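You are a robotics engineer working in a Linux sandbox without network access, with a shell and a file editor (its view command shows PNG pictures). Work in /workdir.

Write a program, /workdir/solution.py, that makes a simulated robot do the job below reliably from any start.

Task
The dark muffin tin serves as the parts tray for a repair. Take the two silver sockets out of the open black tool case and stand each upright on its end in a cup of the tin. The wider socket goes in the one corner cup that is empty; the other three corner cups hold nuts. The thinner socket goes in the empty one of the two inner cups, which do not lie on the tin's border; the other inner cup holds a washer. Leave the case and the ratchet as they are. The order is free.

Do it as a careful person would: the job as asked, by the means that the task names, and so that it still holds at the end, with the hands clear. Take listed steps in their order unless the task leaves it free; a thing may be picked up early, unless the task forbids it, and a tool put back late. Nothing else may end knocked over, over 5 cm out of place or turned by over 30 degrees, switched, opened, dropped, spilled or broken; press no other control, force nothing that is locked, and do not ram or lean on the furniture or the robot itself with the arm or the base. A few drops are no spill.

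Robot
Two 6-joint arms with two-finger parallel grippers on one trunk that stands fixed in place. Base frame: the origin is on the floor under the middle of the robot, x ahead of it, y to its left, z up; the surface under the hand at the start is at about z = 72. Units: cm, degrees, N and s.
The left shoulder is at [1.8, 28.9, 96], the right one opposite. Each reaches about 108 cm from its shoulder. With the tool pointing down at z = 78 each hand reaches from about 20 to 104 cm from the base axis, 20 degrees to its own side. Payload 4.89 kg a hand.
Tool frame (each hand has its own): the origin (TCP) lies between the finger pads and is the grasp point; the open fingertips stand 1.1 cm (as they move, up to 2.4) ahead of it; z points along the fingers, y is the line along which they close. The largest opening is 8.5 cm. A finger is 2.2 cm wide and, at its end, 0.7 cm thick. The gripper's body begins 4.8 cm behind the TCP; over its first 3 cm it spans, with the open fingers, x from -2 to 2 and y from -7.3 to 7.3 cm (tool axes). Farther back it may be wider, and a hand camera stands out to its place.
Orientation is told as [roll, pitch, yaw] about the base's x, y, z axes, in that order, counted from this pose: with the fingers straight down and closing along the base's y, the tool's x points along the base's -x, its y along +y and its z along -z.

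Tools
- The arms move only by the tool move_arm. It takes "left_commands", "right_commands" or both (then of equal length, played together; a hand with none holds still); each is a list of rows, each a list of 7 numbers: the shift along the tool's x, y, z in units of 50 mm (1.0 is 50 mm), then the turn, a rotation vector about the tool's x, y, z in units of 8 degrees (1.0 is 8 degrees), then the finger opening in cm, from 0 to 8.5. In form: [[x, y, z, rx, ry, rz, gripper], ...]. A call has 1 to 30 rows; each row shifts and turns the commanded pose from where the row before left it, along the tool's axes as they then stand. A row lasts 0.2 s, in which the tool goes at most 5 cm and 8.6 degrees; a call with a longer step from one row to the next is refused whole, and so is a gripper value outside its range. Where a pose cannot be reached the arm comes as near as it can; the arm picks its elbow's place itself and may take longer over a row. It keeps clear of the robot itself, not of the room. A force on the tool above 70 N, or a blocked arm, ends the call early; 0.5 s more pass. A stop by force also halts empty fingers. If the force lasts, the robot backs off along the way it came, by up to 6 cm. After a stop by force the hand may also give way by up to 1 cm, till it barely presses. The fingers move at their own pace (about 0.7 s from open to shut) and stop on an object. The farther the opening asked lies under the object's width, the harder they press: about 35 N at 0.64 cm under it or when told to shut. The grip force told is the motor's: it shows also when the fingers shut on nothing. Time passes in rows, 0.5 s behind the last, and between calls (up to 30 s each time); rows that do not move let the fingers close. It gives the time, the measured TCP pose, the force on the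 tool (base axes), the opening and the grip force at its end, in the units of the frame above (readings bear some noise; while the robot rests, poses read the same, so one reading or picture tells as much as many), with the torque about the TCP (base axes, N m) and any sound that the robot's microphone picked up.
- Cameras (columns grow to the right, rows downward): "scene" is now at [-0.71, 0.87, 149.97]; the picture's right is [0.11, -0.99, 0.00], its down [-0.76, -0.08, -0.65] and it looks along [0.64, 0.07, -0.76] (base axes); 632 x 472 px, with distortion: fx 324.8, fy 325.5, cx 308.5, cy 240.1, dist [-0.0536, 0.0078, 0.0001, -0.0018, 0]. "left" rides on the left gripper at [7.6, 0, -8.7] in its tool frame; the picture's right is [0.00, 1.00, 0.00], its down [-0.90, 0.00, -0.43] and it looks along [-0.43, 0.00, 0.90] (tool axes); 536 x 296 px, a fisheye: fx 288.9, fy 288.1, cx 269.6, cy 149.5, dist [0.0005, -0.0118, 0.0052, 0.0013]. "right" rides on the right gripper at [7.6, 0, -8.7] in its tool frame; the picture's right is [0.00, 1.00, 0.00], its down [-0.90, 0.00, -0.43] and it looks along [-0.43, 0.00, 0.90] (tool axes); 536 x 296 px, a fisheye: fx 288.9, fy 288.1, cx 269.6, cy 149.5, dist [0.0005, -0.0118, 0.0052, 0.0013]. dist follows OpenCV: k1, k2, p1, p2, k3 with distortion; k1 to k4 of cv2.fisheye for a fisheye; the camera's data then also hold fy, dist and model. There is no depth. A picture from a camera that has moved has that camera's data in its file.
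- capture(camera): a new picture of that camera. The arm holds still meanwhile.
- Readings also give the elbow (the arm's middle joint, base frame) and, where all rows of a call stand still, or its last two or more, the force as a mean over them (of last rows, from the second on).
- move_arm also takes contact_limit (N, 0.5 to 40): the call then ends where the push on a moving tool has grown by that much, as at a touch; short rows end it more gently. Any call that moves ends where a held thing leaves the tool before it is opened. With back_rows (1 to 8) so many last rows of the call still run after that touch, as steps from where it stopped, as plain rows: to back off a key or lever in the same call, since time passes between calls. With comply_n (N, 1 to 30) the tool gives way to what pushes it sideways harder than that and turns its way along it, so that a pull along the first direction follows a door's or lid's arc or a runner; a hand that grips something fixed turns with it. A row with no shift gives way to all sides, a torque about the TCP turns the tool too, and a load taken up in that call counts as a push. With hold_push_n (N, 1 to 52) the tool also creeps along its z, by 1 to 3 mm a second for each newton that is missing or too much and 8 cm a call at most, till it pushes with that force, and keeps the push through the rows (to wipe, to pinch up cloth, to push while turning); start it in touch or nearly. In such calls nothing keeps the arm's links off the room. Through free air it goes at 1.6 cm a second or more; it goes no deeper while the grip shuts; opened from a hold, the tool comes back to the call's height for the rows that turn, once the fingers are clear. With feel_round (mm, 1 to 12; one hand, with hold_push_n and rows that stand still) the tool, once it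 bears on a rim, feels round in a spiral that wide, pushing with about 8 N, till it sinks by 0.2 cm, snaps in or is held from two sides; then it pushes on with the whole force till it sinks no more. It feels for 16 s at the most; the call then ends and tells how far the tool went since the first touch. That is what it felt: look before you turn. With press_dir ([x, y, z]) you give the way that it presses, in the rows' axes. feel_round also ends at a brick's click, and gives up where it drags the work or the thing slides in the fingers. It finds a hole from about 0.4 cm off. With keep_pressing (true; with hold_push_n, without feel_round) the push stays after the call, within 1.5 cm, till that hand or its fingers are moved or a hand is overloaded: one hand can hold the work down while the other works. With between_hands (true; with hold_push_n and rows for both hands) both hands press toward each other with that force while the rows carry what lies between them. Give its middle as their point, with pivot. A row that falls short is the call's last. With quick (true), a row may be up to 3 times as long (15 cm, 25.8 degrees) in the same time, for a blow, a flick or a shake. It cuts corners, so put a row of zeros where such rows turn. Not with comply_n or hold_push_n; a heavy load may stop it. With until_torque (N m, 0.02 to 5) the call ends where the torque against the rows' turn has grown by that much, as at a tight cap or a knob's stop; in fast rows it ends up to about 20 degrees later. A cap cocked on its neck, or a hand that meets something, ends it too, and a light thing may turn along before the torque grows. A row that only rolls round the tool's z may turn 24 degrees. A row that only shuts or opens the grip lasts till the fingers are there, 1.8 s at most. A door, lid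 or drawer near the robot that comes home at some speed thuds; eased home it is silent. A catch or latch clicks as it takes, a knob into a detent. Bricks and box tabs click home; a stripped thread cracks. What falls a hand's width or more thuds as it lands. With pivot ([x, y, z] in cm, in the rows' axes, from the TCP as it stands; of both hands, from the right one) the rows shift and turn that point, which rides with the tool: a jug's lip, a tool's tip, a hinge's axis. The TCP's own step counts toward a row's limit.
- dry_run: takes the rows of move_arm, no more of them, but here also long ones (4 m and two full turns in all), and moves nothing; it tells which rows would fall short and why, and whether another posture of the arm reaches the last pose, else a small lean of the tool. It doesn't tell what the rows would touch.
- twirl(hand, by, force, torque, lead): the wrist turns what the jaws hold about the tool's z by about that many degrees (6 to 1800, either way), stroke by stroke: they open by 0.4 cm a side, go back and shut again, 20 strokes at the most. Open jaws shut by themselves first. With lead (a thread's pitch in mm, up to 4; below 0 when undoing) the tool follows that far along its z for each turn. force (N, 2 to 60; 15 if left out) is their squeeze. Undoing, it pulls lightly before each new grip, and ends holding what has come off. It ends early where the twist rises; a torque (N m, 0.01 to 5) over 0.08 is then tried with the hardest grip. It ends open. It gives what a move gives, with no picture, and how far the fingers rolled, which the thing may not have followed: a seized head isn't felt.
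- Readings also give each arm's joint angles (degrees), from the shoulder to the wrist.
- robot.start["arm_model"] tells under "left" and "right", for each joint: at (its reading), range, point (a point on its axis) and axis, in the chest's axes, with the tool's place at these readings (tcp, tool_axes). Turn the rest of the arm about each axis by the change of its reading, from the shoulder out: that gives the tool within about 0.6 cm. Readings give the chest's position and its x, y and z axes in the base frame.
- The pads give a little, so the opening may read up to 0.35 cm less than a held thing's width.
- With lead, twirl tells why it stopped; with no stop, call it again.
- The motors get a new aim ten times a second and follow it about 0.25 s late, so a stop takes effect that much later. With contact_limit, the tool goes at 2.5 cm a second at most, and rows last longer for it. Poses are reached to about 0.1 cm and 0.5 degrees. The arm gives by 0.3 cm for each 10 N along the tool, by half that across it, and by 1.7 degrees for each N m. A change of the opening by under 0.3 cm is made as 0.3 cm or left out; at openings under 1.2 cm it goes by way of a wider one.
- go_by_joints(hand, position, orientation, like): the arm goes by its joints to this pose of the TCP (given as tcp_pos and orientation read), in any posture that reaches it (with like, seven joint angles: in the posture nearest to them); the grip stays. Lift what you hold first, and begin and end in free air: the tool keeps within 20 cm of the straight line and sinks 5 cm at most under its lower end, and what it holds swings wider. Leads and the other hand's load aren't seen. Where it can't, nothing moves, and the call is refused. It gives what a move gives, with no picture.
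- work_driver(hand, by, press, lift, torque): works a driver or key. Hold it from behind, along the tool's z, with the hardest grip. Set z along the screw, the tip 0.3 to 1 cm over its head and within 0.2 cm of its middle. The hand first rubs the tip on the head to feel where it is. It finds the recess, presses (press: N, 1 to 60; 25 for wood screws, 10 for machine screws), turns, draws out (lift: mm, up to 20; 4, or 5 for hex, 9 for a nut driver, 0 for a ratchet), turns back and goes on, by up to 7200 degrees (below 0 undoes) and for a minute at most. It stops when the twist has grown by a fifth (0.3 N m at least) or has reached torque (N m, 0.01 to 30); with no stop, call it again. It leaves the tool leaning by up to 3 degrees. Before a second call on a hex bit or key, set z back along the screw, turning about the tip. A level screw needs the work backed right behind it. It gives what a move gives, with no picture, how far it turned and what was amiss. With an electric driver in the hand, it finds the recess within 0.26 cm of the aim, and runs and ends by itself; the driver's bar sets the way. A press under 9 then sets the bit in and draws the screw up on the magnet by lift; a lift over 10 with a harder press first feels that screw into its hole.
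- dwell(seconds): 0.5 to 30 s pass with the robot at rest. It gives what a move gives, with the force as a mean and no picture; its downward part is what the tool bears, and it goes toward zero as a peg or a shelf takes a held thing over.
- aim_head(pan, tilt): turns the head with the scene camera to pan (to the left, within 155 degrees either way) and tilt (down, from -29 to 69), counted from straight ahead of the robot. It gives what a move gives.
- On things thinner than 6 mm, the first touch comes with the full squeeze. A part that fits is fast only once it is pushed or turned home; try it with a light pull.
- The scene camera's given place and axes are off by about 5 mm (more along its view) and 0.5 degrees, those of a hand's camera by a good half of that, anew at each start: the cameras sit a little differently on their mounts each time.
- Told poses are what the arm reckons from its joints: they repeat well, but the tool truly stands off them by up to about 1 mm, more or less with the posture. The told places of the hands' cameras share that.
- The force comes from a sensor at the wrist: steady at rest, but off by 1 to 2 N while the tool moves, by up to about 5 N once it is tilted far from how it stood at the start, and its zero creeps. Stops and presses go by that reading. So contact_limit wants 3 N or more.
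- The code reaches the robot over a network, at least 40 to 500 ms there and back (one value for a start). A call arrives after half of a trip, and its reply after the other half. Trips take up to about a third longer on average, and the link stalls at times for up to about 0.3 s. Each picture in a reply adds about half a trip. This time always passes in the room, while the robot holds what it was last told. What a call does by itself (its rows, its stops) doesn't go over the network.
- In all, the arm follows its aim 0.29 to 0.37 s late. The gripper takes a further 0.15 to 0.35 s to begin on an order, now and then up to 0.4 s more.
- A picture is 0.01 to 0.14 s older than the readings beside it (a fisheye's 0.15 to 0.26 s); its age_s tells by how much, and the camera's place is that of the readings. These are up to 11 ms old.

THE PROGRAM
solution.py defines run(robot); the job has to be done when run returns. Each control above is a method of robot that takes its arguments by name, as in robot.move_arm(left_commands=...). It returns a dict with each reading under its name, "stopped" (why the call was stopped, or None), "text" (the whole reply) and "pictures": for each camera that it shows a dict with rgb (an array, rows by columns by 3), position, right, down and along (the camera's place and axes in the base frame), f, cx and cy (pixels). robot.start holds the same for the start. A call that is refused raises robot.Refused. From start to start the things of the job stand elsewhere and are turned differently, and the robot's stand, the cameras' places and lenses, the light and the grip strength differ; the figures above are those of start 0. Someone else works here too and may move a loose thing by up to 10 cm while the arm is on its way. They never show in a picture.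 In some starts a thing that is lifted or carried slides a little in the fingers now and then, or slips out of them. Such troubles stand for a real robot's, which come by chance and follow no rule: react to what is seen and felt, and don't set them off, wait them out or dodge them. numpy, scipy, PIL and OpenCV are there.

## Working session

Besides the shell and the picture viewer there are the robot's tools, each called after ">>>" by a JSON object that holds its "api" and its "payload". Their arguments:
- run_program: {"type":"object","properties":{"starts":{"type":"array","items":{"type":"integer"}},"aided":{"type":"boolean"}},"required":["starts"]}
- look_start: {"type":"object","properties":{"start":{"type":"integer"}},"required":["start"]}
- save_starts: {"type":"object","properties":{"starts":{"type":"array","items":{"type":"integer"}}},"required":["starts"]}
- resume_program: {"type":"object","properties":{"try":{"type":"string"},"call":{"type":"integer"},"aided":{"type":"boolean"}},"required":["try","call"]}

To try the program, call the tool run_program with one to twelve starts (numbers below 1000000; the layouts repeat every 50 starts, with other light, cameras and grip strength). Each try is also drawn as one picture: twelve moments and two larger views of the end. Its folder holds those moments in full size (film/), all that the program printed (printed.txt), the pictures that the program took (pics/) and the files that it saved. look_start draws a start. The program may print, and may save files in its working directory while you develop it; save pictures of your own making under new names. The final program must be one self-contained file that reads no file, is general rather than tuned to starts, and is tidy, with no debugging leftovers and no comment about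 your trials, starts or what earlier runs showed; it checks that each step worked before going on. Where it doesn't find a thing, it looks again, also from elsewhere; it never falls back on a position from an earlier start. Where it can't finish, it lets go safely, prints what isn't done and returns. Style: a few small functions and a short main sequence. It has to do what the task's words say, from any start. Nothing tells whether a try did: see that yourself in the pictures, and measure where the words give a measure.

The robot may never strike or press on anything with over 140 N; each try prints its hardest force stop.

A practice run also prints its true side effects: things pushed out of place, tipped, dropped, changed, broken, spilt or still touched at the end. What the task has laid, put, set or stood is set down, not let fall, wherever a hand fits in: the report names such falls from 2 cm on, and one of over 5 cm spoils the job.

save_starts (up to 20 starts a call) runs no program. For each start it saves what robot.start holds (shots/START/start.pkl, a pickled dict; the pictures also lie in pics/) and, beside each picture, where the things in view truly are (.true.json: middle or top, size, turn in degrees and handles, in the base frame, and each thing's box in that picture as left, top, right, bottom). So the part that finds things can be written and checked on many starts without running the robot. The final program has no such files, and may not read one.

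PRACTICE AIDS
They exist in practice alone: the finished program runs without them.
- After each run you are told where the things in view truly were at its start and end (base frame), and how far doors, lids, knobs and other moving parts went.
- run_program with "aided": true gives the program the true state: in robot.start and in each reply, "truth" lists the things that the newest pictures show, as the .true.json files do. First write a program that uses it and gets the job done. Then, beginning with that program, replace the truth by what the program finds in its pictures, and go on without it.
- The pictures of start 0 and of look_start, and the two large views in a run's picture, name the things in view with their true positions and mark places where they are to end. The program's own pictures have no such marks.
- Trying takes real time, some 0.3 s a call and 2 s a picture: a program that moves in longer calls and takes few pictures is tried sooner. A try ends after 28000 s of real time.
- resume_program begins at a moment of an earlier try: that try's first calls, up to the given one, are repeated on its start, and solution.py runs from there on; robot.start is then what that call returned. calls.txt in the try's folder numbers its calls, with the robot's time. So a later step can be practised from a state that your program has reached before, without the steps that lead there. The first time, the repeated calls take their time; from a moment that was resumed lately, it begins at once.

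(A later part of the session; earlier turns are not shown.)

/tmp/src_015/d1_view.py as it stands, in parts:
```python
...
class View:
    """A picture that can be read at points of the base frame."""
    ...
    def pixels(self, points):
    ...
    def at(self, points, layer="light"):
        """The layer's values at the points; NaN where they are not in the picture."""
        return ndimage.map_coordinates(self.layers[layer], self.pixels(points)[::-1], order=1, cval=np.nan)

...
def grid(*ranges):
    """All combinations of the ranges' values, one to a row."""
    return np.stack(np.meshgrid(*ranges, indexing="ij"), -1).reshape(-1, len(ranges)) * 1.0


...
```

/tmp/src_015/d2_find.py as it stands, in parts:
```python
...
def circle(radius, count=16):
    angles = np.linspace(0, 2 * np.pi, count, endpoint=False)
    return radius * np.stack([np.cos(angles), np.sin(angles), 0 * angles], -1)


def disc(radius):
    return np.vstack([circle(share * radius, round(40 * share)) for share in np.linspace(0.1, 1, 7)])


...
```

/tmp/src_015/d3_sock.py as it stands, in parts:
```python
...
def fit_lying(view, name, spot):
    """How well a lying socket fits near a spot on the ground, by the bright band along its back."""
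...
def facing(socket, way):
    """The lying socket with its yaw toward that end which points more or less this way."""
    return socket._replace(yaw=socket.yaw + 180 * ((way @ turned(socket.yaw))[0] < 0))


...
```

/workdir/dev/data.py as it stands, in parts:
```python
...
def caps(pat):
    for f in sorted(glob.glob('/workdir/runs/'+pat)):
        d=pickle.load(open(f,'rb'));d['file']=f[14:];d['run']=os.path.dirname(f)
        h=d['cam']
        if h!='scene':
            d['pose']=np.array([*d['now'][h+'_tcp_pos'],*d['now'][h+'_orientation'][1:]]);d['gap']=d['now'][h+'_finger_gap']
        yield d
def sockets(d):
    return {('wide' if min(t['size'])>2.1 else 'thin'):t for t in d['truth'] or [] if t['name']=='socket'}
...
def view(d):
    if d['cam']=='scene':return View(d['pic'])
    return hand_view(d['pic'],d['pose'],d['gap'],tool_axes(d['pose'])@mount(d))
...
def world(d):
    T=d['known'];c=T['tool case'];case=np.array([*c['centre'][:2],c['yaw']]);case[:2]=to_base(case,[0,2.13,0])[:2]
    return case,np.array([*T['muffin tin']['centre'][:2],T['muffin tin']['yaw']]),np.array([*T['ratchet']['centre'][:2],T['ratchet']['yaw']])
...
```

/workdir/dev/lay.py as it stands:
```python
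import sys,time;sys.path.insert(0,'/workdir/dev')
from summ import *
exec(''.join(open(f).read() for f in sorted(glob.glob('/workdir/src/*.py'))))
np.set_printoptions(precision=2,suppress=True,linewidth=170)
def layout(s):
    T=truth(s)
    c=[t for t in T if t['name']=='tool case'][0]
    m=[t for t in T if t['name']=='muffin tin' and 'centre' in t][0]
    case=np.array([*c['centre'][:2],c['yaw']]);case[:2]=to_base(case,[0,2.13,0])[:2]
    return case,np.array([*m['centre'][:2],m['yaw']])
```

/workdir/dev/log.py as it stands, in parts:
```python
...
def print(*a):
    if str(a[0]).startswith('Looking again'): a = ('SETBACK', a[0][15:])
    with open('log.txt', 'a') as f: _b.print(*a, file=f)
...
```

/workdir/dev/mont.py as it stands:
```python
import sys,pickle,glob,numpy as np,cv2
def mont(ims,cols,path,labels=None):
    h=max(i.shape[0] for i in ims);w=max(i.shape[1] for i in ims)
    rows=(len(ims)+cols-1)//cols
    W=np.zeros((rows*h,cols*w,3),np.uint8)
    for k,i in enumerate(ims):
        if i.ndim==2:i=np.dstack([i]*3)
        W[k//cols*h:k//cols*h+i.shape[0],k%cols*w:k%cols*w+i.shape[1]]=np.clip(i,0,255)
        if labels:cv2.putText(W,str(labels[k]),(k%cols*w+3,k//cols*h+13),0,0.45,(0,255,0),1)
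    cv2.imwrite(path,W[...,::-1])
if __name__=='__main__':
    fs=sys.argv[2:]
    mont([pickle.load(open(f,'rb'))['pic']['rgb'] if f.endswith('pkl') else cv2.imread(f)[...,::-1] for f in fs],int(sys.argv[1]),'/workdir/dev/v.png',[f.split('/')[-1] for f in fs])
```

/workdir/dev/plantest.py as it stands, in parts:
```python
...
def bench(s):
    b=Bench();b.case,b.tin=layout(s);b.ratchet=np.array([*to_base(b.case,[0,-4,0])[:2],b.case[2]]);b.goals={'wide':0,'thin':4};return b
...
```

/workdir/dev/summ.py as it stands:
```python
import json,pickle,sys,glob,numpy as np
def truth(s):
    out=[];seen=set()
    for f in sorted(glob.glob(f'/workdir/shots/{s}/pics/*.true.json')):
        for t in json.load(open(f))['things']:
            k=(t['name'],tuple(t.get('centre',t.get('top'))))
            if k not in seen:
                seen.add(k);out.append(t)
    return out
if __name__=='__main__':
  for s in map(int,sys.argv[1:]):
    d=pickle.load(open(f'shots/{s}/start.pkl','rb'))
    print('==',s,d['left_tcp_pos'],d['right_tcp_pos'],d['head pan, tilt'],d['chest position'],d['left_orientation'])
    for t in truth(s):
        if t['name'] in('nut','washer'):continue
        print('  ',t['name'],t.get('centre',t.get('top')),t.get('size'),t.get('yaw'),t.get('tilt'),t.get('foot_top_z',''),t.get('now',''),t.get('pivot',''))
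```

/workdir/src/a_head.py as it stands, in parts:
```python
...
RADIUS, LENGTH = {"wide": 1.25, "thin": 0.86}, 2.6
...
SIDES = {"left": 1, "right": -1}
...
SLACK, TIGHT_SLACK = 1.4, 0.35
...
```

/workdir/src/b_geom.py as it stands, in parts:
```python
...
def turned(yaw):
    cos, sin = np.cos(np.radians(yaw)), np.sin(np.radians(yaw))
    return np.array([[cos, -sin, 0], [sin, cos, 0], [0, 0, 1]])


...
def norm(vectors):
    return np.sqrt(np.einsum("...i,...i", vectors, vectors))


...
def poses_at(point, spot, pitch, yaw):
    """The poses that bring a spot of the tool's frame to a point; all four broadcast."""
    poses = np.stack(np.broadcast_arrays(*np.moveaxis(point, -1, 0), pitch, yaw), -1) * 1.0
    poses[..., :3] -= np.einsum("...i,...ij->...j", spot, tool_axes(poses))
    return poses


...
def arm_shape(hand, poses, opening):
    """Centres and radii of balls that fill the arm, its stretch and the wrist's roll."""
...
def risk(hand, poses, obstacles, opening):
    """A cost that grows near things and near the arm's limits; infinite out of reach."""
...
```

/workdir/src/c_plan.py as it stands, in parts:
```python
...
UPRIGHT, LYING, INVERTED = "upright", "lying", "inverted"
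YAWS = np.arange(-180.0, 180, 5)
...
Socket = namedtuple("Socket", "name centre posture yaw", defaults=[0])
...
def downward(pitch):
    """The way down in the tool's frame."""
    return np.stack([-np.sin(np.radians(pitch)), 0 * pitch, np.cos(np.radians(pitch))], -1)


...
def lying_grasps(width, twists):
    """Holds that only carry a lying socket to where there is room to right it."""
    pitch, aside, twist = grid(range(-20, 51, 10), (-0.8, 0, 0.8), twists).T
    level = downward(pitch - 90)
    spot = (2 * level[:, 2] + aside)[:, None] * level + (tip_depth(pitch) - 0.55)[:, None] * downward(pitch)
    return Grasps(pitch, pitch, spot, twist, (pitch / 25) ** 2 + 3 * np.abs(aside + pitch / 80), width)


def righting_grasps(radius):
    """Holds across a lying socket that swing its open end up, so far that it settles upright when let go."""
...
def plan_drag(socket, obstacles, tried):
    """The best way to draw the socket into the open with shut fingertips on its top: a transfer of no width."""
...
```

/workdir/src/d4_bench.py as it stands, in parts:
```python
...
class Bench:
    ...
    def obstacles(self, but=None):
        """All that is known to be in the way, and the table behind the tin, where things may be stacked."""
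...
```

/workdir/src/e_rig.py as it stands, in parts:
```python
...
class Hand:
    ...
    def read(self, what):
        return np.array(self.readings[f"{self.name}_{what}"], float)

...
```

```bash
cd /workdir && cat dev/deep.py | head -40; cat dev/data.py; cat dev/t4.py; cat dev/plantest.py
```

```text
def run(robot):
    robot = Logged(robot); job = Job(robot); job.park(); robot.capture('scene')
    for h in SIDES: robot.capture(h)
    T = robot.truth; b = job.bench
    b.case = np.array([*T['tool case']['centre'][:2], T['tool case']['yaw']]); b.case[:2] = to_base(b.case, [0, 2.13, 0])[:2]
    b.tin = np.array([*T['muffin tin']['centre'][:2], T['muffin tin']['yaw']]); b.ratchet = np.array([*to_base(b.case, [0, -4, 0])[:2], b.case[2]])
    for k in range(9):
        names = [n for n in RADIUS if n in T and T[n]['tilt'] < 10]
        if not names: break
        n = names[0]; c = np.array(T[n]['centre']); w = 2 * RADIUS[n]; obs = b.obstacles()
        pitch = np.arange(-15., 30, 5); spot = (tip_depth(pitch) + 0.25 - 1.3)[:, None] * downward(pitch)
        best = []
        for h in SIDES:
            costs, poses = approaches(h, spot, pitch, c, YAWS, w + SLACK, obs); costs = costs + (pitch[:, None, None] / 15) ** 2
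            best.append((costs.min(), h, poses.reshape(-1, 5)[costs.argmin()]))
        _, h, pick = min(best, key=first); hand = job.hands[h]; job.park(but=h)
        hand.opening = w + SLACK; hand.travel(raised(pick, HOVER), obs); hand.take(pick, w); robot.capture(h)
        if not hand.holds(): hand.rise(pick); robot.capture(h); robot.capture('scene'); print('DROP missed'); continue
        d0 = T[n]['centre'] - hand.pose[:3]
        hand.rise(pick); robot.capture(h)
        print('DROP lift', n, pick[3], hand.holds(), T[n]['centre'] - hand.pose[:3] - d0, T[n]['tilt'])
        if hand.holds(): hand.set_down(pick)
        robot.capture(h); robot.capture('scene')
exec(open('/workdir/dev/lay.py').read())
import os
def caps(pat):
    for f in sorted(glob.glob('/workdir/runs/'+pat)):
        d=pickle.load(open(f,'rb'));d['file']=f[14:];d['run']=os.path.dirname(f)
        h=d['cam']
        if h!='scene':
            d['pose']=np.array([*d['now'][h+'_tcp_pos'],*d['now'][h+'_orientation'][1:]]);d['gap']=d['now'][h+'_finger_gap']
        yield d
def sockets(d):
    return {('wide' if min(t['size'])>2.1 else 'thin'):t for t in d['truth'] or [] if t['name']=='socket'}
def mount(d):
    if d['cam']=='scene':return np.zeros(3)
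    f=d['run']+f'/mount_{d["cam"]}.npy'
    if not os.path.exists(f):
        e=next(caps(d['run'][14:]+f'/cap_*_{d["cam"]}_survey.pkl'))
        np.save(f,mount_error(e['pic'],e['pose']))
    return np.load(f)@tool_axes(d['pose'])
def view(d):
    if d['cam']=='scene':return View(d['pic'])
    return hand_view(d['pic'],d['pose'],d['gap'],tool_axes(d['pose'])@mount(d))
from mont import mont
def world(d):
    T=d['known'];c=T['tool case'];case=np.array([*c['centre'][:2],c['yaw']]);case[:2]=to_base(case,[0,2.13,0])[:2]
    return case,np.array([*T['muffin tin']['centre'][:2],T['muffin tin']['yaw']]),np.array([*T['ratchet']['centre'][:2],T['ratchet']['yaw']])
def perr(a,b,m=360): return np.array([*to_local(b,[a[0],a[1],0])[:2],(a[2]-b[2]+m/2)%m-m/2])
def surveys(pat):
    for r in sorted(glob.glob('/workdir/runs/'+pat)):
        D=list(caps(r[14:]+'/cap*survey*'))
        for i,d in enumerate(D):
            if d['cam']=='scene' and len(D)>i+4 and 'lookdown' in D[i+4]['tag']:yield D[i:i+5]
exec(open('dev/data.py').read())
# quality of true lying sockets and of phantoms in close views
TL=[];PH=[];imsT=[];imsP=[];n=0
def crop(d,v,c):
    u,x=v.pixels(c);k=int(800/norm(v.position-c));im=cv2.getRectSubPix(d['pic']['rgb'],(2*k,2*k),(u,x))
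    return cv2.resize((255*(im/255)**.6).astype(np.uint8),(130,130),interpolation=cv2.INTER_CUBIC)
for d in caps(sys.argv[1]):
    if d['cam']=='scene' or d['pose'][2]>92 or 'aim' in d['tag'] or 'along' in d['tag'] or len(d['known'])<5:continue
    v=view(d);b=Bench();b.case,b.tin,b.ratchet=world(d);b.goals={'wide':0,'thin':4};n+=1
    for name,t in sockets(d).items():
        c=np.array(t['centre'])
        if 80<t['tilt']<100 and norm(v.position-c)<28 and not np.isnan(v.at(c+circle(2))).any() and norm((v.position-c)[:2])<13:
            q,S=fit_lying(v,name,c-[0,0,RADIUS[name]]);e=(S.centre-c)@turned(t['yaw']+90)
            TL.append((q,abs(e[0]),abs(e[1]),abs(wrapped(2*(S.yaw-t['yaw']-90))/2)));imsT.append(crop(d,v,c))
    if len(sys.argv)>2 and n%int(sys.argv[2])==0:
        al=v.axes[2];mid=v.position+al*(73-v.position[2])/al[2]
        for name in RADIUS:
            for S in b.candidates(v,name,mid,14,0.45):
                if min(norm(S.centre-d['known'][k]['centre']) for k in RADIUS if k in d['known'])>2.5:
                    PH.append((fit_socket(v,name,at_height(S.centre,ground(b.case,b.tin,S.centre)))[0],S.posture[0]+name[0]+' %.0f'%S.centre[2]));imsP.append(crop(d,v,S.centre))
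TL=np.array(TL);print(n,len(TL));print(np.percentile(TL,[0,5,25,50,75,95,100],axis=0))
o=np.argsort(TL[:,0])[:12].tolist()+np.argsort(-TL[:,2])[:12].tolist();p=np.argsort([-x[0] for x in PH])[:36];print(len(PH))
mont([imsT[i] for i in o]+[imsP[i] for i in p],12,'dev/v.png',['%.2f e%.1f'%(TL[i,0],TL[i,2]) for i in o]+['%.2f %s'%PH[i] for i in p])
exec(open('dev/lay.py').read())
def bench(s):
    b=Bench();b.case,b.tin=layout(s);b.ratchet=np.array([*to_base(b.case,[0,-4,0])[:2],b.case[2]]);b.goals={'wide':0,'thin':4};return b
def gaps(b,p):
    c,r,st,ro=arm_shape(p.hand,np.array([p.pick,p.put,raised(p.pick,HOVER),raised(p.put,HOVER)]),p.width+TIGHT_SLACK)
    g=np.min([o(c) for o in b.obstacles()],0)-r;return g[:,r>2].min(),g[0,r<=2].min(),g[1,r<=2].min()
def chain(b,S):
    line='';worst=0
    for k in range(5):
        t0=time.time()
        try:p=b.plan(S)
        except Setback:return line+' INF',99,k
        if k==0:line+='%.0fs'%(time.time()-t0)
        line+=f" | {p.hand[0]} c{p.cost:.0f}{'' if p.width else ' DRAG'} p{p.pick[3]:.0f}>{p.put[3]:.0f} y{p.pick[4]:.0f}>{p.put[4]:.0f} g%.1f,%.1f,%.1f"%gaps(b,p)
        worst=max(worst,p.cost);c=p.put[:3]+p.spot@tool_axes(p.put)
        turn=p.pick[3]!=p.put[3]
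        S=Socket(S.name,c,LYING,p.put[4]+180*(p.put[3]>0)) if S.posture==INVERTED else Socket(S.name,c,LYING,S.yaw+p.put[4]-p.pick[4]) if S.posture==LYING and not turn else Socket(S.name,c,UPRIGHT)
        if S.posture==UPRIGHT and norm(c-b.cups(b.goals[S.name]))<1:break
    return line,worst,k+1
if __name__=='__main__':
  for s in map(int,sys.argv[2:]):
    b=bench(s);rng=np.random.default_rng(s)
    for name,sk in(('wide',(13.1,6)),('thin',(-5.9,6))):
        S=Socket(name,to_base(b.case,[*sk,74.1]),UPRIGHT if sys.argv[1]=='s' else INVERTED)
        if sys.argv[1]=='l':
            r=RADIUS[name];a=rng.uniform(-180,180);ext=np.abs(turned(a)[:2,:2])@[1.3,r]
            while 1:
                q=np.clip(np.array(sk)+rng.normal(size=2)*4,ext-[16.7,11.2]+rng.exponential(.8,2),[16.7,11.2]-ext-rng.exponential(.8,2))
                S=Socket(name,to_base(b.case,[*q,72.8+r]),LYING,a+b.case[2])
                if ratchet_obstacle(b.ratchet)(S.centre)>ext[1]:break
        if sys.argv[1]=='c':S=Socket(name,at_height(b.cups(rng.choice([0,1,3,4,5])),72.4+RADIUS[name]),LYING,rng.uniform(-180,180))
        line,worst,n=chain(b,S)
        if sys.argv[1]!='s' or worst>14:print(s,name,to_local(b.case,S.centre)[:2].round(1),'%.0f'%wrapped(S.yaw-b.case[2]),line,flush=True)
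        else:print(f'({s}{name[0]}{n})',end=' ')
```

```bash
cd /workdir && python dev/brief.py runs/019_start104 runs/019_start118 | uniq | cut -c1-150 | head -60; grep -h "drag" runs/019*/log.txt | cut -c1-200 | head
```

```text
== runs/019_start104
PLAN wide [66.5 30.1 74.1 ] upright yaw=0 loc [13.3 5.9] cost=15.7 left 2.5 pick=[67.2 29.6 76.0 30 -35] put=[70.2 17.4 76.0 30 35] 4.8s
      TRUTH wide [64.0, 24.9, 74.1] 99.0 tilt 0
DROP failed not held
PLAN wide [63.9 24.9 74.1 ] upright yaw=0 loc [8.3 8.9] cost=15.0 left 2.5 pick=[65 25.0 75.9 40 5] put=[70.4 17.5 75.9 40 35] 4.2s
      TRUTH wide [68.7, 27.1, 74.0] -99.0 tilt 90
DROP wide corner [10.2 4.0 74] [-56.1 -6.4] 90
PLAN thin [67.8 11.2 74.1 ] upright yaw=0 loc [-5.5 6.1] cost=2.4 right 1.7 pick=[68.3 11 75.9 25 -25] put=[75.4 -25.1 75.5 25 -25] 4.5s
      TRUTH thin [67.9, 11.5, 74.1] 89.0 tilt 0
SLIP 177.0 [scatter take rise] r 9 [68.3 11.0 82.4] [0.0 24.9 -25
      TRUTH thin [73.3, 17.2, 73.6] 138.0 tilt 90
DROP failed not held
T PLAN wide [68.7 27.0 74.0] lying yaw=-8.0 loc [9.7 4.1] cost=15.7 left 2.5 pick=[69.8 26.9 75.5 35 -8] put=[69.7 22.5 75.7 -30.8 -130] 7.6s
PLAN wide [69.4 22.3 74.1 ] upright yaw=0 loc [4.9 3.7] cost=6.5 right 2.5 pick=[69.7 21.8 76.2 20 -50] put=[66.9 -17.3 75.8 20 -50] 4.3s
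      TRUTH wide [66.7, -16.9, 73.7] 122.0 tilt 0
F PLAN thin [73.2 17.3 73.6] lying yaw=228.0 loc [-0.2 0.1] cost=26.3 right 2.6 pick=[73.1 17.4 75.6 20 -42] put=[69.8 8.3 75.6 20 15] 9.6s
      TRUTH thin [70.0, 8.4, 73.6] -165.0 tilt 90
T PLAN thin [70.0 8.5 73.6] lying yaw=285.0 loc [-8.8 3.8] cost=11.2 right 1.7 pick=[70.3 7.5 75.5 35 -75] put=[70.3 6.9 75.7 -36.5 105] 9.7s
PLAN thin [70.0 8.1 74.1 ] upright yaw=0 loc [-9.2 3.9] cost=1.5 right 1.7 pick=[70.3 8.3 76.0 15 20] put=[75.2 -24.8 75.6 15 20] 4.9s
      TRUTH thin [70.0, 8.2, 80.5] -4.0 tilt 0
SLIP 476.0 carry travel] r 12 [74.3 -18.2 82.1] [0.3 15.0 20.2] F
      TRUTH thin [75.7, -1.8, 72.8] -50.0 tilt 90
F PLAN thin [75.8 -1.9 72.8] lying yaw=39.0 loc [-19.7 -1.0] cost=24.5 right 2.6 pick=[77 -3.3 74.9 30 -51] put=[70.1 20.5 75.7 30 -50] 9.5s
      TRUTH thin [69.0, 22.0, 80.1] -50.0 tilt 90
SLIP 565.1 carry set_down] r 14 [70.2 20.5 80.5] [-0.2 30.1 -50.0
      TRUTH thin [74.5, 12.9, 73.6] -27.0 tilt 90
T PLAN thin [74.3 12.7 73.6] lying yaw=244.0 loc [-4.9 -0.6] cost=39.1 right 1.7 pick=[73.3 10.6 75.4 50 -116] put=[70.3 15.2 75.4 50 -65] 9.7s
      TRUTH thin [69.3, 17.4, 73.6] 28.0 tilt 90
T PLAN thin [69.4 17.4 73.6] lying yaw=297.0 loc [0.0 3.8] cost=11.4 right 1.7 pick=[70.0 16.3 75.2 55 -63] put=[74.4 -24.0 75.3 -16.5 -65] 7.7s
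PLAN thin [74.7 -24.3 73.7 ] inverted yaw=0 loc [-41.9 1.7] cost=43.2 right 1.7 pick=[74.8 -23.7 75.3 -26.5 -85] put=[76.4 30.2 75.4 45 -85] 6.6s
707.4 take] r 16 [74.9 -23.9 77.0] [0.1 -26.4 -84.9] F [0.1 -1.0 1.5] gap 3.9 0.1 [" 13 right hand: asked
711.5 take] r 6 [74.9 -23.7 77.0] [0.0 -26.5 -84.9] F [0.2 -1.7 1.2] gap 3.6 0.1 [" 3 right hand: asked
715.6 take] r 6 [74.9 -23.8 76.9] [-0.2 -26.9 -85.2] F [0.9 -2.7 0.7] gap 3.2 0.1 [" 3 right hand: asked
719.9 take] r 6 [74.9 -23.8 76.4] [0.1 -26.9 -85.2] F [1.2 -2.8 -0.7] gap 2.9 0.0 [" 4 right hand: asked
724.2 take] r 5 [74.8 -23.8 75.8] [0.1 -26.6 -85.1] F [0.9 -2.5 -1.0] gap 2.5 0.1 [" 4 right hand: asked
      TRUTH thin [76.3, 32.9, 73.6] 2.0 tilt 90
F PLAN thin [76.3 32.8 73.6] lying yaw=93.0 loc [14.9 -4.1] cost=22.9 left 1.7 pick=[76.3 32.5 75.6 10 -87] put=[76.3 31.1 75.6 10 -85] 8.6s
SLIP 784.5 take rise] l 9 [76.3 32.5 82.0] [0.0 10.3 -88.1] F [1.
      TRUTH thin [78.5, 31.4, 73.6] -129.0 tilt 90
SETBACK the thin is not in the fingers.
T PLAN thin [78.6 31.4 73.6] lying yaw=140.0 loc [13.1 -6.2] cost=22.8 left 1.7 pick=[78.1 31.8 75.5 -10 -40] put=[70.2 14.4 75.2 61.5 75] 10.1s
PLAN thin [69.8 13.1 74.1 ] upright yaw=0 loc [-4.3 3.9] cost=1.6 right 1.7 pick=[70.1 13.1 76.0 15 -10] put=[75.2 -24.7 75.6 15 -10] 4.9s
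The wide stands in its cup.
The thin stands in its cup.
== runs/019_start118
PLAN wide [65.9 11.8 74.1 ] upright yaw=0 loc [12.8 5.9] cost=11.2 left 2.5 pick=[66.3 12.2 76.2 -20 -140] put=[66.1 -11.5 75.8 -20 -35] 4.7s
      TRUTH wide [84.4, 8.1, 74.1] 144.0 tilt 0
DROP wide lid [-5.6 9.2 74.1 ] [-32. 9.3] 0
PLAN thin [84.9 11.4 74.1 ] upright yaw=0 loc [-6.1 5.9] cost=13.5 left 1.7 pick=[85.3 12.2 75.6 45 65] put=[74.1 -20.4 75.2 45 -145] 5.0s
      TRUTH thin [71.3, 14.4, 73.6] 92.0 tilt 90
DROP thin corner [7.5 3.2 73.6 ] [-38.2 -3.7] 90
T PLAN wide [71.1 14.3 74.0] lying yaw=3.0 loc [7.7 3.4] cost=18.0 left 2.5 pick=[72.3 14.4 75.4 45 3] put=[65.8 -11.6 75.3 -20.8 -35] 7.6s
SETBACK the wide is not as it was seen before.
T PLAN thin [71.3 14.5 73.6] lying yaw=182.0 loc [7.6 3.1] cost=18.4 left 1.7 pick=[70.4 14.4 75.5 -20 2] put=[66.9 14.1 75.5 51.5 15] 8.2s
PLAN thin [66.0 13.9 74.1 ] upright yaw=0 loc [12.9 3.8] cost=8.3 right 1.7 pick=[65.6 13.6 75.9 -20 35] put=[74.5 -20.1 75.5 -20 35] 3.9s
PLAN wide [84.3 7.9 74.1 ] upright yaw=0 loc [-5.5 9.3] cost=11.5 left 2.5 pick=[84.3 8.5 76.2 -20 -90] put=[66.2 -11.5 75.8 -20 -35] 3.8s
The wide stands in its cup.
The thin stands in its cup.
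    1471.5 ['move_on', 'drag'] l 26 [69.24, -0.71, 77.02] [-0.1, -10.2, -69.9] F [1.1, 0.1, 0.2] gap 0.0 21.8 
    1474.0 ['move_on', 'drag', 'rise'] l 9 [69.18, -0.71, 83.56] [-0.1, -10.2, -69.9] F [1.0, 0.1, -0.8] gap 0.0 22.1 
```

```bash
cd /workdir && cat dev/lay.py; cat > dev/t11.py <<'E'
exec(open('dev/data.py').read())
# collect views of lying sockets
out=[]
for d in caps('01[0-9]*/cap*'):
    if d['cam']=='scene' or 'aim' in d['tag'] or len(d['known'])<5 or not d['truth']:continue
    L={n:t for n,t in sockets(d).items() if 80<t['tilt']<100}
    if not L or d['pose'][2]>103:continue
    try:v=view(d)
    except Exception as e:continue
    for name,t in L.items():
        c=np.array(t['centre']);s=v.position-c
        if not np.isnan(v.at(c+circle(2.2))).any() and norm(s[:2])/s[2]<.9:
            u,w=v.pixels(c);out.append(dict(file=d['file'],name=name,t=t,pic=d['pic'],shift=v.position-d['pic']['position'],world=world(d),tag=d['tag']))
print(len(out));pickle.dump(out,open('/tmp/lying.pkl','wb'))
E
time python dev/t11.py; ls -la /tmp/lying.pkl
```

```text
import sys,time;sys.path.insert(0,'/workdir/dev')
from summ import *
exec(''.join(open(f).read() for f in sorted(glob.glob('/workdir/src/*.py'))))
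np.set_printoptions(precision=2,suppress=True,linewidth=170)
def layout(s):
    T=truth(s)
    c=[t for t in T if t['name']=='tool case'][0]
    m=[t for t in T if t['name']=='muffin tin' and 'centre' in t][0]
    case=np.array([*c['centre'][:2],c['yaw']]);case[:2]=to_base(case,[0,2.13,0])[:2]
    return case,np.array([*m['centre'][:2],m['yaw']])
966
-rw-r--r-- 1 agent agent 370217397 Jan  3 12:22 /tmp/lying.pkl
real	0m11.810s
user	0m6.880s
sys	0m3.332s
```

```bash
cd /workdir && cat > dev/t12.py <<'E'
exec(open('dev/data.py').read())
L=pickle.load(open('/tmp/lying.pkl','rb'))
rng=np.random.default_rng(0);ims=[];lab=[];seen=set()
for name in RADIUS:
    k=0
    for i in rng.permutation(len(L)):
        e=L[i];c=np.array(e['t']['centre']);key=(e['file'][:12],*np.round(c/2))
        if e['name']!=name or 'along' in e['tag'] or key in seen or norm(np.array(e['pic']['position'])-c)>29:continue
        seen.add(key);v=View(e['pic'],e['shift']);r=RADIUS[name]
        g=np.linspace(-2.5,2.5,110);P=c+[0,0,.7*r]+grid(g,g,0)@turned(e['t']['yaw']+90).T
        u,w=v.pixels(P);im=cv2.remap(e['pic']['rgb'],np.float32(u).reshape(110,110),np.float32(w).reshape(110,110),cv2.INTER_CUBIC)
        ims.append((255*(im/255)**.6).astype(np.uint8));lab.append('%s %.2f %.2f'%(name[0],*[fit_lying(v,n,c-[0,0,r])[0] for n in RADIUS]));k+=1
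        if k==36:break
mont(ims,12,'dev/v.png',lab)
E
python dev/t12.py
```

```text
(no output)
```

View /workdir/dev/v.png

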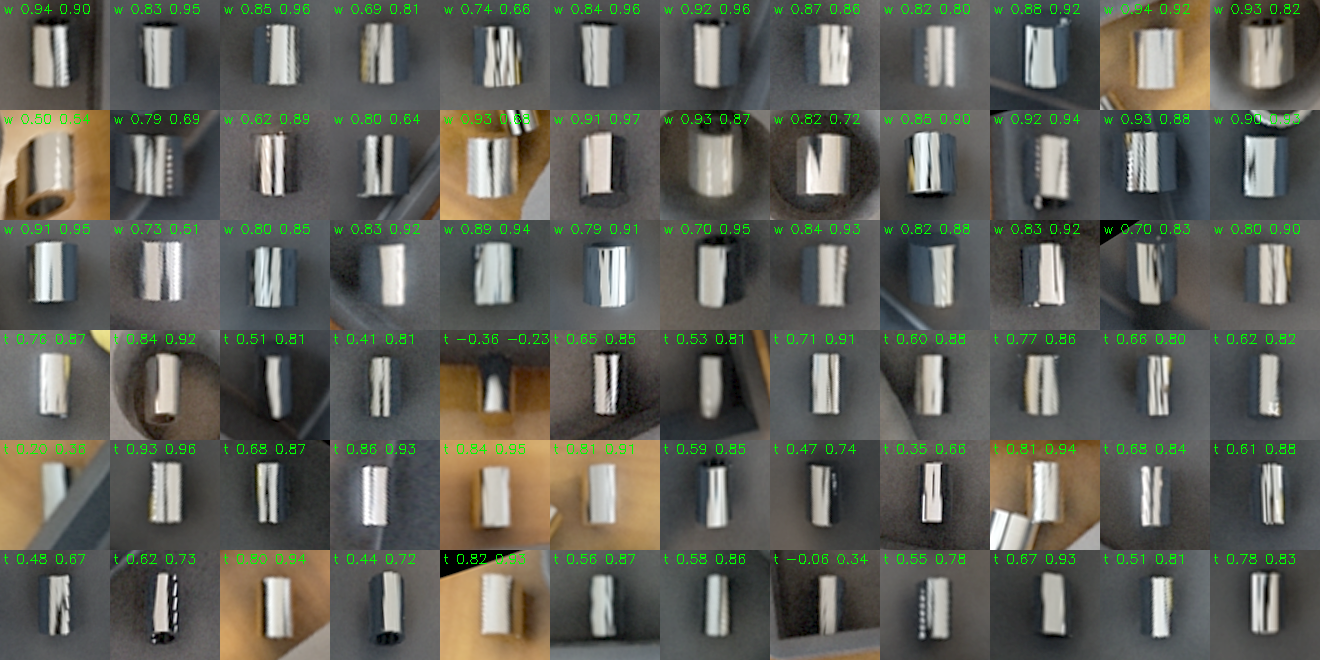

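```bash
cd /workdir && cat dev/t8.py; cat > dev/t13.py <<'E'
exec(open('dev/data.py').read())
L=pickle.load(open('/tmp/lying.pkl','rb'))
ims=[];lab=[];keep=[];seen=set()
for e in L:
    if 'along' not in e['tag']:continue
    name=e['name'];c=np.array(e['t']['centre']);v=View(e['pic'],e['shift']);r=RADIUS[name]
    q,S=fit_lying(v,name,c-[0,0,r]);T=Socket(name,c,LYING,e['t']['yaw']+90)
    near=facing(S if q>.6 else T,v.position-c)
    key=(e['file'][:12],*np.round(c/3),round(near.yaw%360/60))
    if key in seen:continue
    seen.add(key)
    face = disc(0.9*r)[:, ::-1] + [LENGTH / 2, 0, 0];face = face[face[:, 2] < 0.4 * r] @ turned(near.yaw).T
    val=np.ptp(np.percentile(v.at(near.centre + face, "white"), (12, 70)))
    g=np.linspace(-2.6,2.6,120);s=v.position-c;s/=norm(s);a=np.cross([0,0,1],s);a/=norm(a);b=np.cross(a,s)
    P=c+grid(g,g)@np.array([b,a]);u,w=v.pixels(P);im=cv2.remap(e['pic']['rgb'],np.float32(u).reshape(120,120),np.float32(w).reshape(120,120),cv2.INTER_CUBIC)
    ims.append((255*(im/255)**.5).astype(np.uint8));lab.append('%d %s %.2f %d'%(len(keep),e['file'].split('/')[0][9:],val,np.cos(np.radians(near.yaw-T.yaw))>0));e['near']=near;keep.append(e)
print(len(ims));mont(ims,12,'dev/v.png',lab);pickle.dump(keep,open('/tmp/along.pkl','wb'))
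E
python dev/t13.py
```

```text
exec(open('dev/data.py').read())
ims=[];L=[]
for d in caps(sys.argv[1]):
    v=view(d);al=v.axes[2]
    T=[(norm(np.cross(np.array(t['centre'])-v.position,al)),n,t) for n,t in sockets(d).items() if 70<t['tilt']<110]
    if not T:print('none',d['file']);continue
    _,n,t=min(T,key=first);c=np.array(t['centre']);s=v.position-c
    q,S=fit_lying(v,n,c-[0,0,RADIUS[n]])
    if q<.6:S=Socket(n,c,LYING,t['yaw']+90)
    S=facing(S,s)
    f=disc(.9*RADIUS[n])[:,::-1]+[1.3,0,0];P=S.centre+f[f[:,2]<.4*RADIUS[n]]@turned(S.yaw).T
    w=v.at(P,'white')
    u,x=v.pixels(c);k=int(650/norm(s));im=cv2.getRectSubPix(d['pic']['rgb'],(2*k,2*k),(u,x))
    ims.append(cv2.resize((255*(im/255)**.6).astype(np.uint8),(130,130),interpolation=cv2.INTER_CUBIC));L.append((np.ptp(np.percentile(w,(12,70))),q,shows_bore(v,S)))
o=np.argsort([l[0] for l in L]);mont([ims[i] for i in o],12,'dev/v.png',['%.2f q%.1f %d'%L[i] for i in o])
80
```

View /workdir/dev/v.png

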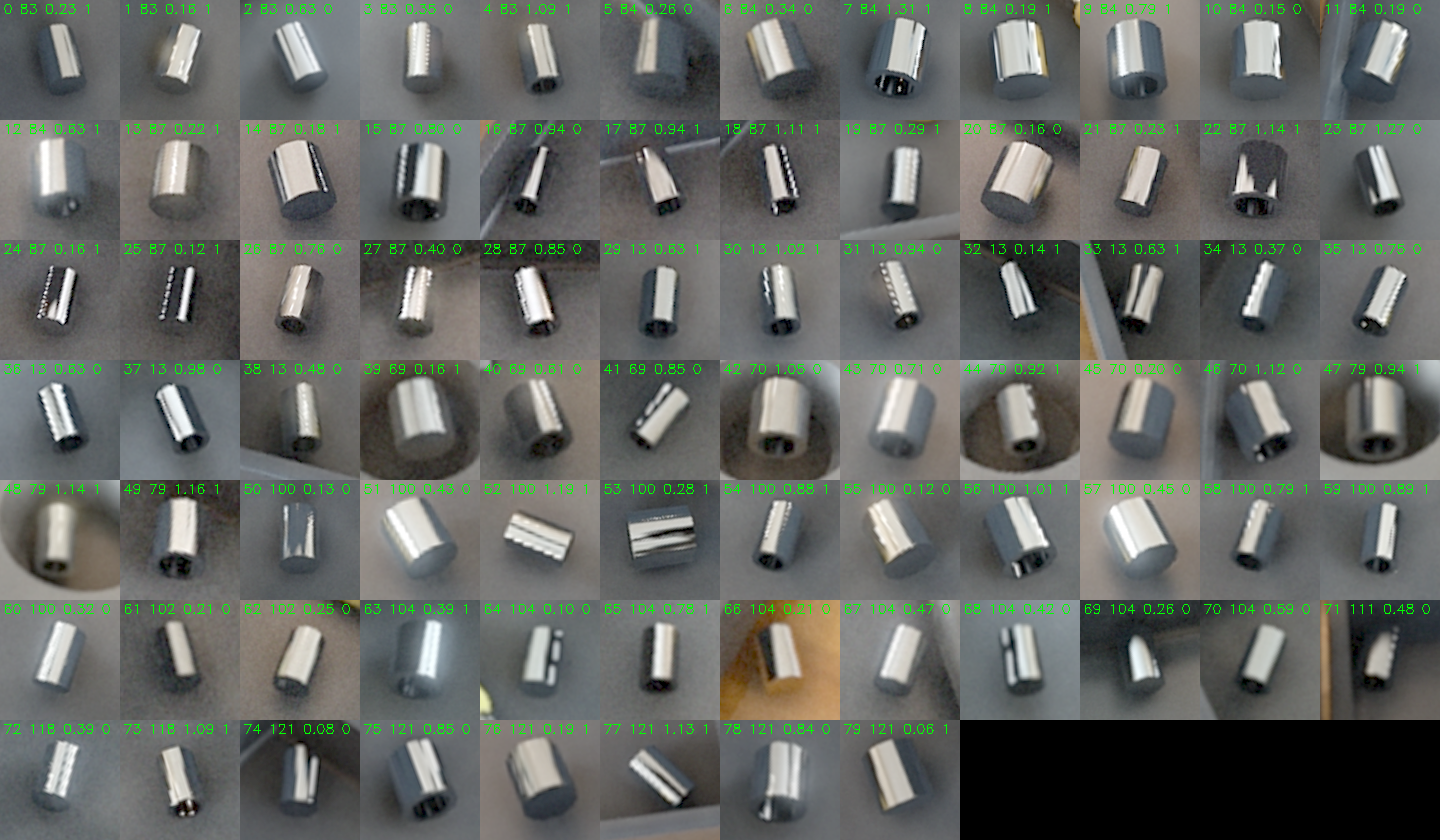

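```bash
cd /workdir && cat > dev/t14.py <<'E'
exec(open('dev/data.py').read())
K=pickle.load(open('/tmp/along.pkl','rb'))
closed=[0,1,2,3,5,6,8,10,11,13,14,19,20,21,24,25,27,32,34,39,45,50,51,55,57,60,61,62,64,66,67,68,69,72,74,76,79]
opn=[i for i in range(80) if i not in closed+[52,53,77]]
V=[View(e['pic'],e['shift']) for e in K]
def vals(i,share,top,dx=0,dy=0):
    S=K[i]['near'];r=RADIUS[S.name];f=disc(share*r)[:,::-1]+[1.3+dx,dy,0];return V[i].at(S.centre+f[f[:,2]<top*r]@turned(S.yaw).T,'white')
R=[]
for share,top,pc,sh in product((.7,.8,.9,1.0),(.2,.4,.6,1),((12,70),(8,50),(5,40),(5,60),(10,85),(3,30),(5,95),'std'),(0,.2,.35,.5)):
    f=(lambda w:w.std()) if pc=='std' else lambda w:np.ptp(np.percentile(w,pc))
    m=np.array([min(f(vals(i,share,top,dx)) for dx in (np.linspace(-sh,sh,5) if sh else [0])) for i in range(80)])
    a,b=np.log(m[closed]),np.log(m[opn]);R.append(((b.mean()-a.mean())/(a.std()+b.std()),share,top,pc,sh,np.sort(m[closed])[-3:],np.sort(m[opn])[:3]))
R.sort(key=lambda r:-r[0])
for r in R[:12]:print('%.2f'%r[0],*r[1:])
print([r for r in R if r[1:5]==(.9,.4,(12,70),0)])
E
python dev/t14.py
```

```text
1.81 1.0 0.6 (8, 50) 0.2 [0.33 0.33 0.38] [0.28 0.36 0.39]
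1.80 1.0 0.6 (8, 50) 0.35 [0.3  0.33 0.38] [0.29 0.3  0.35]
1.78 1.0 1 (5, 40) 0.35 [0.26 0.33 0.39] [0.29 0.32 0.33]
1.78 1.0 0.4 (8, 50) 0.35 [0.25 0.27 0.35] [0.27 0.3  0.3 ]
1.76 0.9 1 (5, 60) 0.5 [0.48 0.49 0.5 ] [0.43 0.44 0.51]
1.76 1.0 0.6 (5, 60) 0.35 [0.45 0.45 0.5 ] [0.37 0.42 0.46]
1.76 1.0 0.2 (12, 70) 0.2 [0.39 0.4  0.44] [0.33 0.41 0.47]
1.76 1.0 1 (5, 40) 0.2 [0.31 0.32 0.39] [0.28 0.36 0.39]
1.76 0.9 1 (5, 60) 0.35 [0.45 0.47 0.5 ] [0.42 0.43 0.51]
1.75 1.0 1 (5, 40) 0.5 [0.27 0.32 0.39] [0.3  0.31 0.32]
1.74 1.0 1 (8, 50) 0.35 [0.4  0.42 0.42] [0.32 0.32 0.37]
1.74 0.9 0.6 (5, 60) 0.35 [0.39 0.42 0.46] [0.33 0.42 0.43]
[(np.float64(1.6774043226616162), 0.9, 0.4, (12, 70), 0, array([0.45, 0.47, 0.63]), array([0.39, 0.48, 0.48]))]
```

```bash
cd /workdir && cat > dev/t14.py <<'E'
exec(open('dev/data.py').read())
K=pickle.load(open('/tmp/along.pkl','rb'))
closed=[0,1,2,3,5,6,8,10,11,13,14,19,20,21,24,25,27,32,34,39,45,50,51,55,57,60,61,62,64,66,67,68,69,72,74,76,79]
opn=[i for i in range(80) if i not in closed+[52,53,77]]
V=[View(e['pic'],e['shift']) for e in K]
def vals(i,pts,sh):
    S=K[i]['near'];r=RADIUS[S.name];f=r*pts[:,::-1]+grid(1.3+np.linspace(-sh,sh,5),np.linspace(-sh,sh,5),0)[:,None];return V[i].at(S.centre+f@turned(S.yaw).T,'white')
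R=[]
for ring,inner,pr,pi,sh in product((.7,.8,.9),(.4,.55),(0,10,25,50),(0,10,30,50),(.1,.2,.35)):
    m=np.array([(np.percentile(vals(i,circle(ring,24),sh),pr,axis=1)-np.percentile(vals(i,disc(inner),sh),pi,axis=1)).max() for i in range(80)])
    a,b=np.log(m[closed]+.15),np.log(m[opn]+.15);R.append(((b.mean()-a.mean())/(a.std()+b.std()),ring,inner,pr,pi,sh,np.sort(m[closed])[-3:],np.sort(m[opn])[:3]))
R=[r for r in R if np.isfinite(r[0])];R.sort(key=lambda r:-r[0])
for r in R[:12]:print('%.2f'%r[0],*r[1:])
E
python dev/t14.py 2>&1 | tail -12
```

```text
1.88 0.9 0.55 25 10 0.35 [0.55 0.6  0.65] [0.33 0.39 0.47]
1.82 0.8 0.55 25 10 0.35 [0.48 0.49 0.51] [0.34 0.34 0.37]
1.80 0.7 0.4 50 0 0.1 [0.66 0.7  0.88] [0.41 0.61 0.62]
1.78 0.8 0.55 50 10 0.2 [0.69 0.7  1.11] [0.45 0.64 0.66]
1.78 0.7 0.55 50 10 0.1 [0.55 0.63 0.85] [0.35 0.5  0.57]
1.78 0.7 0.55 50 0 0.1 [0.69 0.8  0.9 ] [0.53 0.67 0.74]
1.78 0.8 0.4 50 10 0.2 [0.65 0.71 1.09] [0.42 0.58 0.63]
1.77 0.8 0.4 50 0 0.2 [0.76 0.81 1.18] [0.53 0.77 0.79]
1.76 0.8 0.55 50 0 0.1 [0.72 0.82 1.17] [0.52 0.79 0.8 ]
1.76 0.8 0.4 50 0 0.1 [0.66 0.78 1.15] [0.4  0.67 0.68]
1.75 0.7 0.4 50 10 0.1 [0.54 0.55 0.86] [0.25 0.44 0.47]
1.73 0.8 0.55 50 0 0.2 [0.83 0.86 1.19] [0.62 0.88 0.91]
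```

```bash
cd /workdir && grep "CAND \[Socket(name='thin'" runs/019_start111/log.txt | tail -3 | cut -c1-200; cat > dev/t15.py <<'E'
__name__='x'
exec(open('dev/plantest.py').read())
b=bench(11);S=Socket('thin',np.array([91.5,28.2,73.66]),LYING,6.)
obs=b.obstacles()
for yaw in (6,186):
  S=S._replace(yaw=yaw)
  for g,n in ((lying_grasps(1.72,(0,180)),'across'),(lying_grasps(2.6,(-90,90)),'len'),(righting_grasps(.86),'right')):
    for h in SIDES:
        poses=poses_at(S.centre,g.spot,g.pick,S.yaw+g.twist);c=risk(h,poses,obs,g.width+TIGHT_SLACK);i=c.argmin()
        cs,r,st,ro=arm_shape(h,poses[i][None],g.width+TIGHT_SLACK)
        print(n,h,'%.0f'%c[i],poses[i],[round(float((o(cs)-r).min()),1) for o in obs[:3]],st)
print(plan_drag(S,obs,[]))
pitch,yaw=grid(range(-50,61,5),YAWS).T
for h in SIDES:
    poses=poses_at(S.centre,[0,0,2.35]+.86*downward(pitch),pitch,yaw);c=risk(h,poses,obs,0);print(h,[(round(c[i]),pitch[i],yaw[i]) for i in np.argsort(c+abs(pitch)/5)[:4] if c[i]<1e5])
E
python dev/t15.py | sed 's/np.float64//g'
```

```text
CAND [Socket(name='thin', centre=array([91.56, 28.09, 73.66]), posture='lying', yaw=np.float64(7.0))] 0.4s
CAND [Socket(name='thin', centre=array([91.47, 27.96, 73.66]), posture='lying', yaw=np.float64(5.0))] 0.2s
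CAND [Socket(name='thin', centre=array([91.49, 27.94, 73.66]), posture='lying', yaw=np.float64(5.0))] 0.4s
across left 2089 [ 90.02  28.04  75.69 -20.     6.  ] [-4.2, 0.3, -0.7] [66.66]
across right inf [ 90.02  28.04  75.69 -20.     6.  ] [-2.6, -0.3, -0.7] [92.21]
len left 1315 [91.28 30.27 75.62 40.   96.  ] [-2.3, 6.3, -0.7] [72.7]
len right inf [ 91.34  29.68  75.69 -20.   -84.  ] [-4.2, -4.2, -0.7] [105.76]
right left inf [ 92.69  28.32  75.44 -45.   186.  ] [-0.6, 2.4, -0.7] [96.5]
right right inf [ 92.69  28.32  75.44 -45.   186.  ] [-0.6, 11.0, -0.7] [118.3]
across left 2089 [ 90.02  28.04  75.69 -20.   366.  ] [-4.2, 0.3, -0.7] [66.66]
across right inf [ 92.98  28.36  75.69 -20.   186.  ] [-1.3, 6.1, -0.7] [108.79]
len left 1315 [91.28 30.27 75.62 40.   96.  ] [-2.3, 6.3, -0.7] [72.7]
len right inf [ 91.66  26.72  75.69 -20.    96.  ] [1.1, 10.9, -0.7] [94.81]
right left 2080 [ 90.41  28.09  75.56 -35.   366.  ] [-4.2, 4.1, -0.7] [63.1]
right right inf [ 90.31  28.08  75.44 -45.   366.  ] [-4.2, 8.0, -1.2] [87.89]
Transfer(cost=(inf), hand='left', width=0, spot=array([0.29, 0.  , 3.16]), pick=array([  92.3 ,   28.2 ,   76.73,  -20.  , -180.  ]), put=array([  88.33,   27.78,   76.73,  -20.  , -180.  ]))
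left [(881, (50.0), (75.0)), (886, (-50.0), (-105.0)), (1049, (40.0), (70.0)), (1049, (-40.0), (-110.0))]
right []
```

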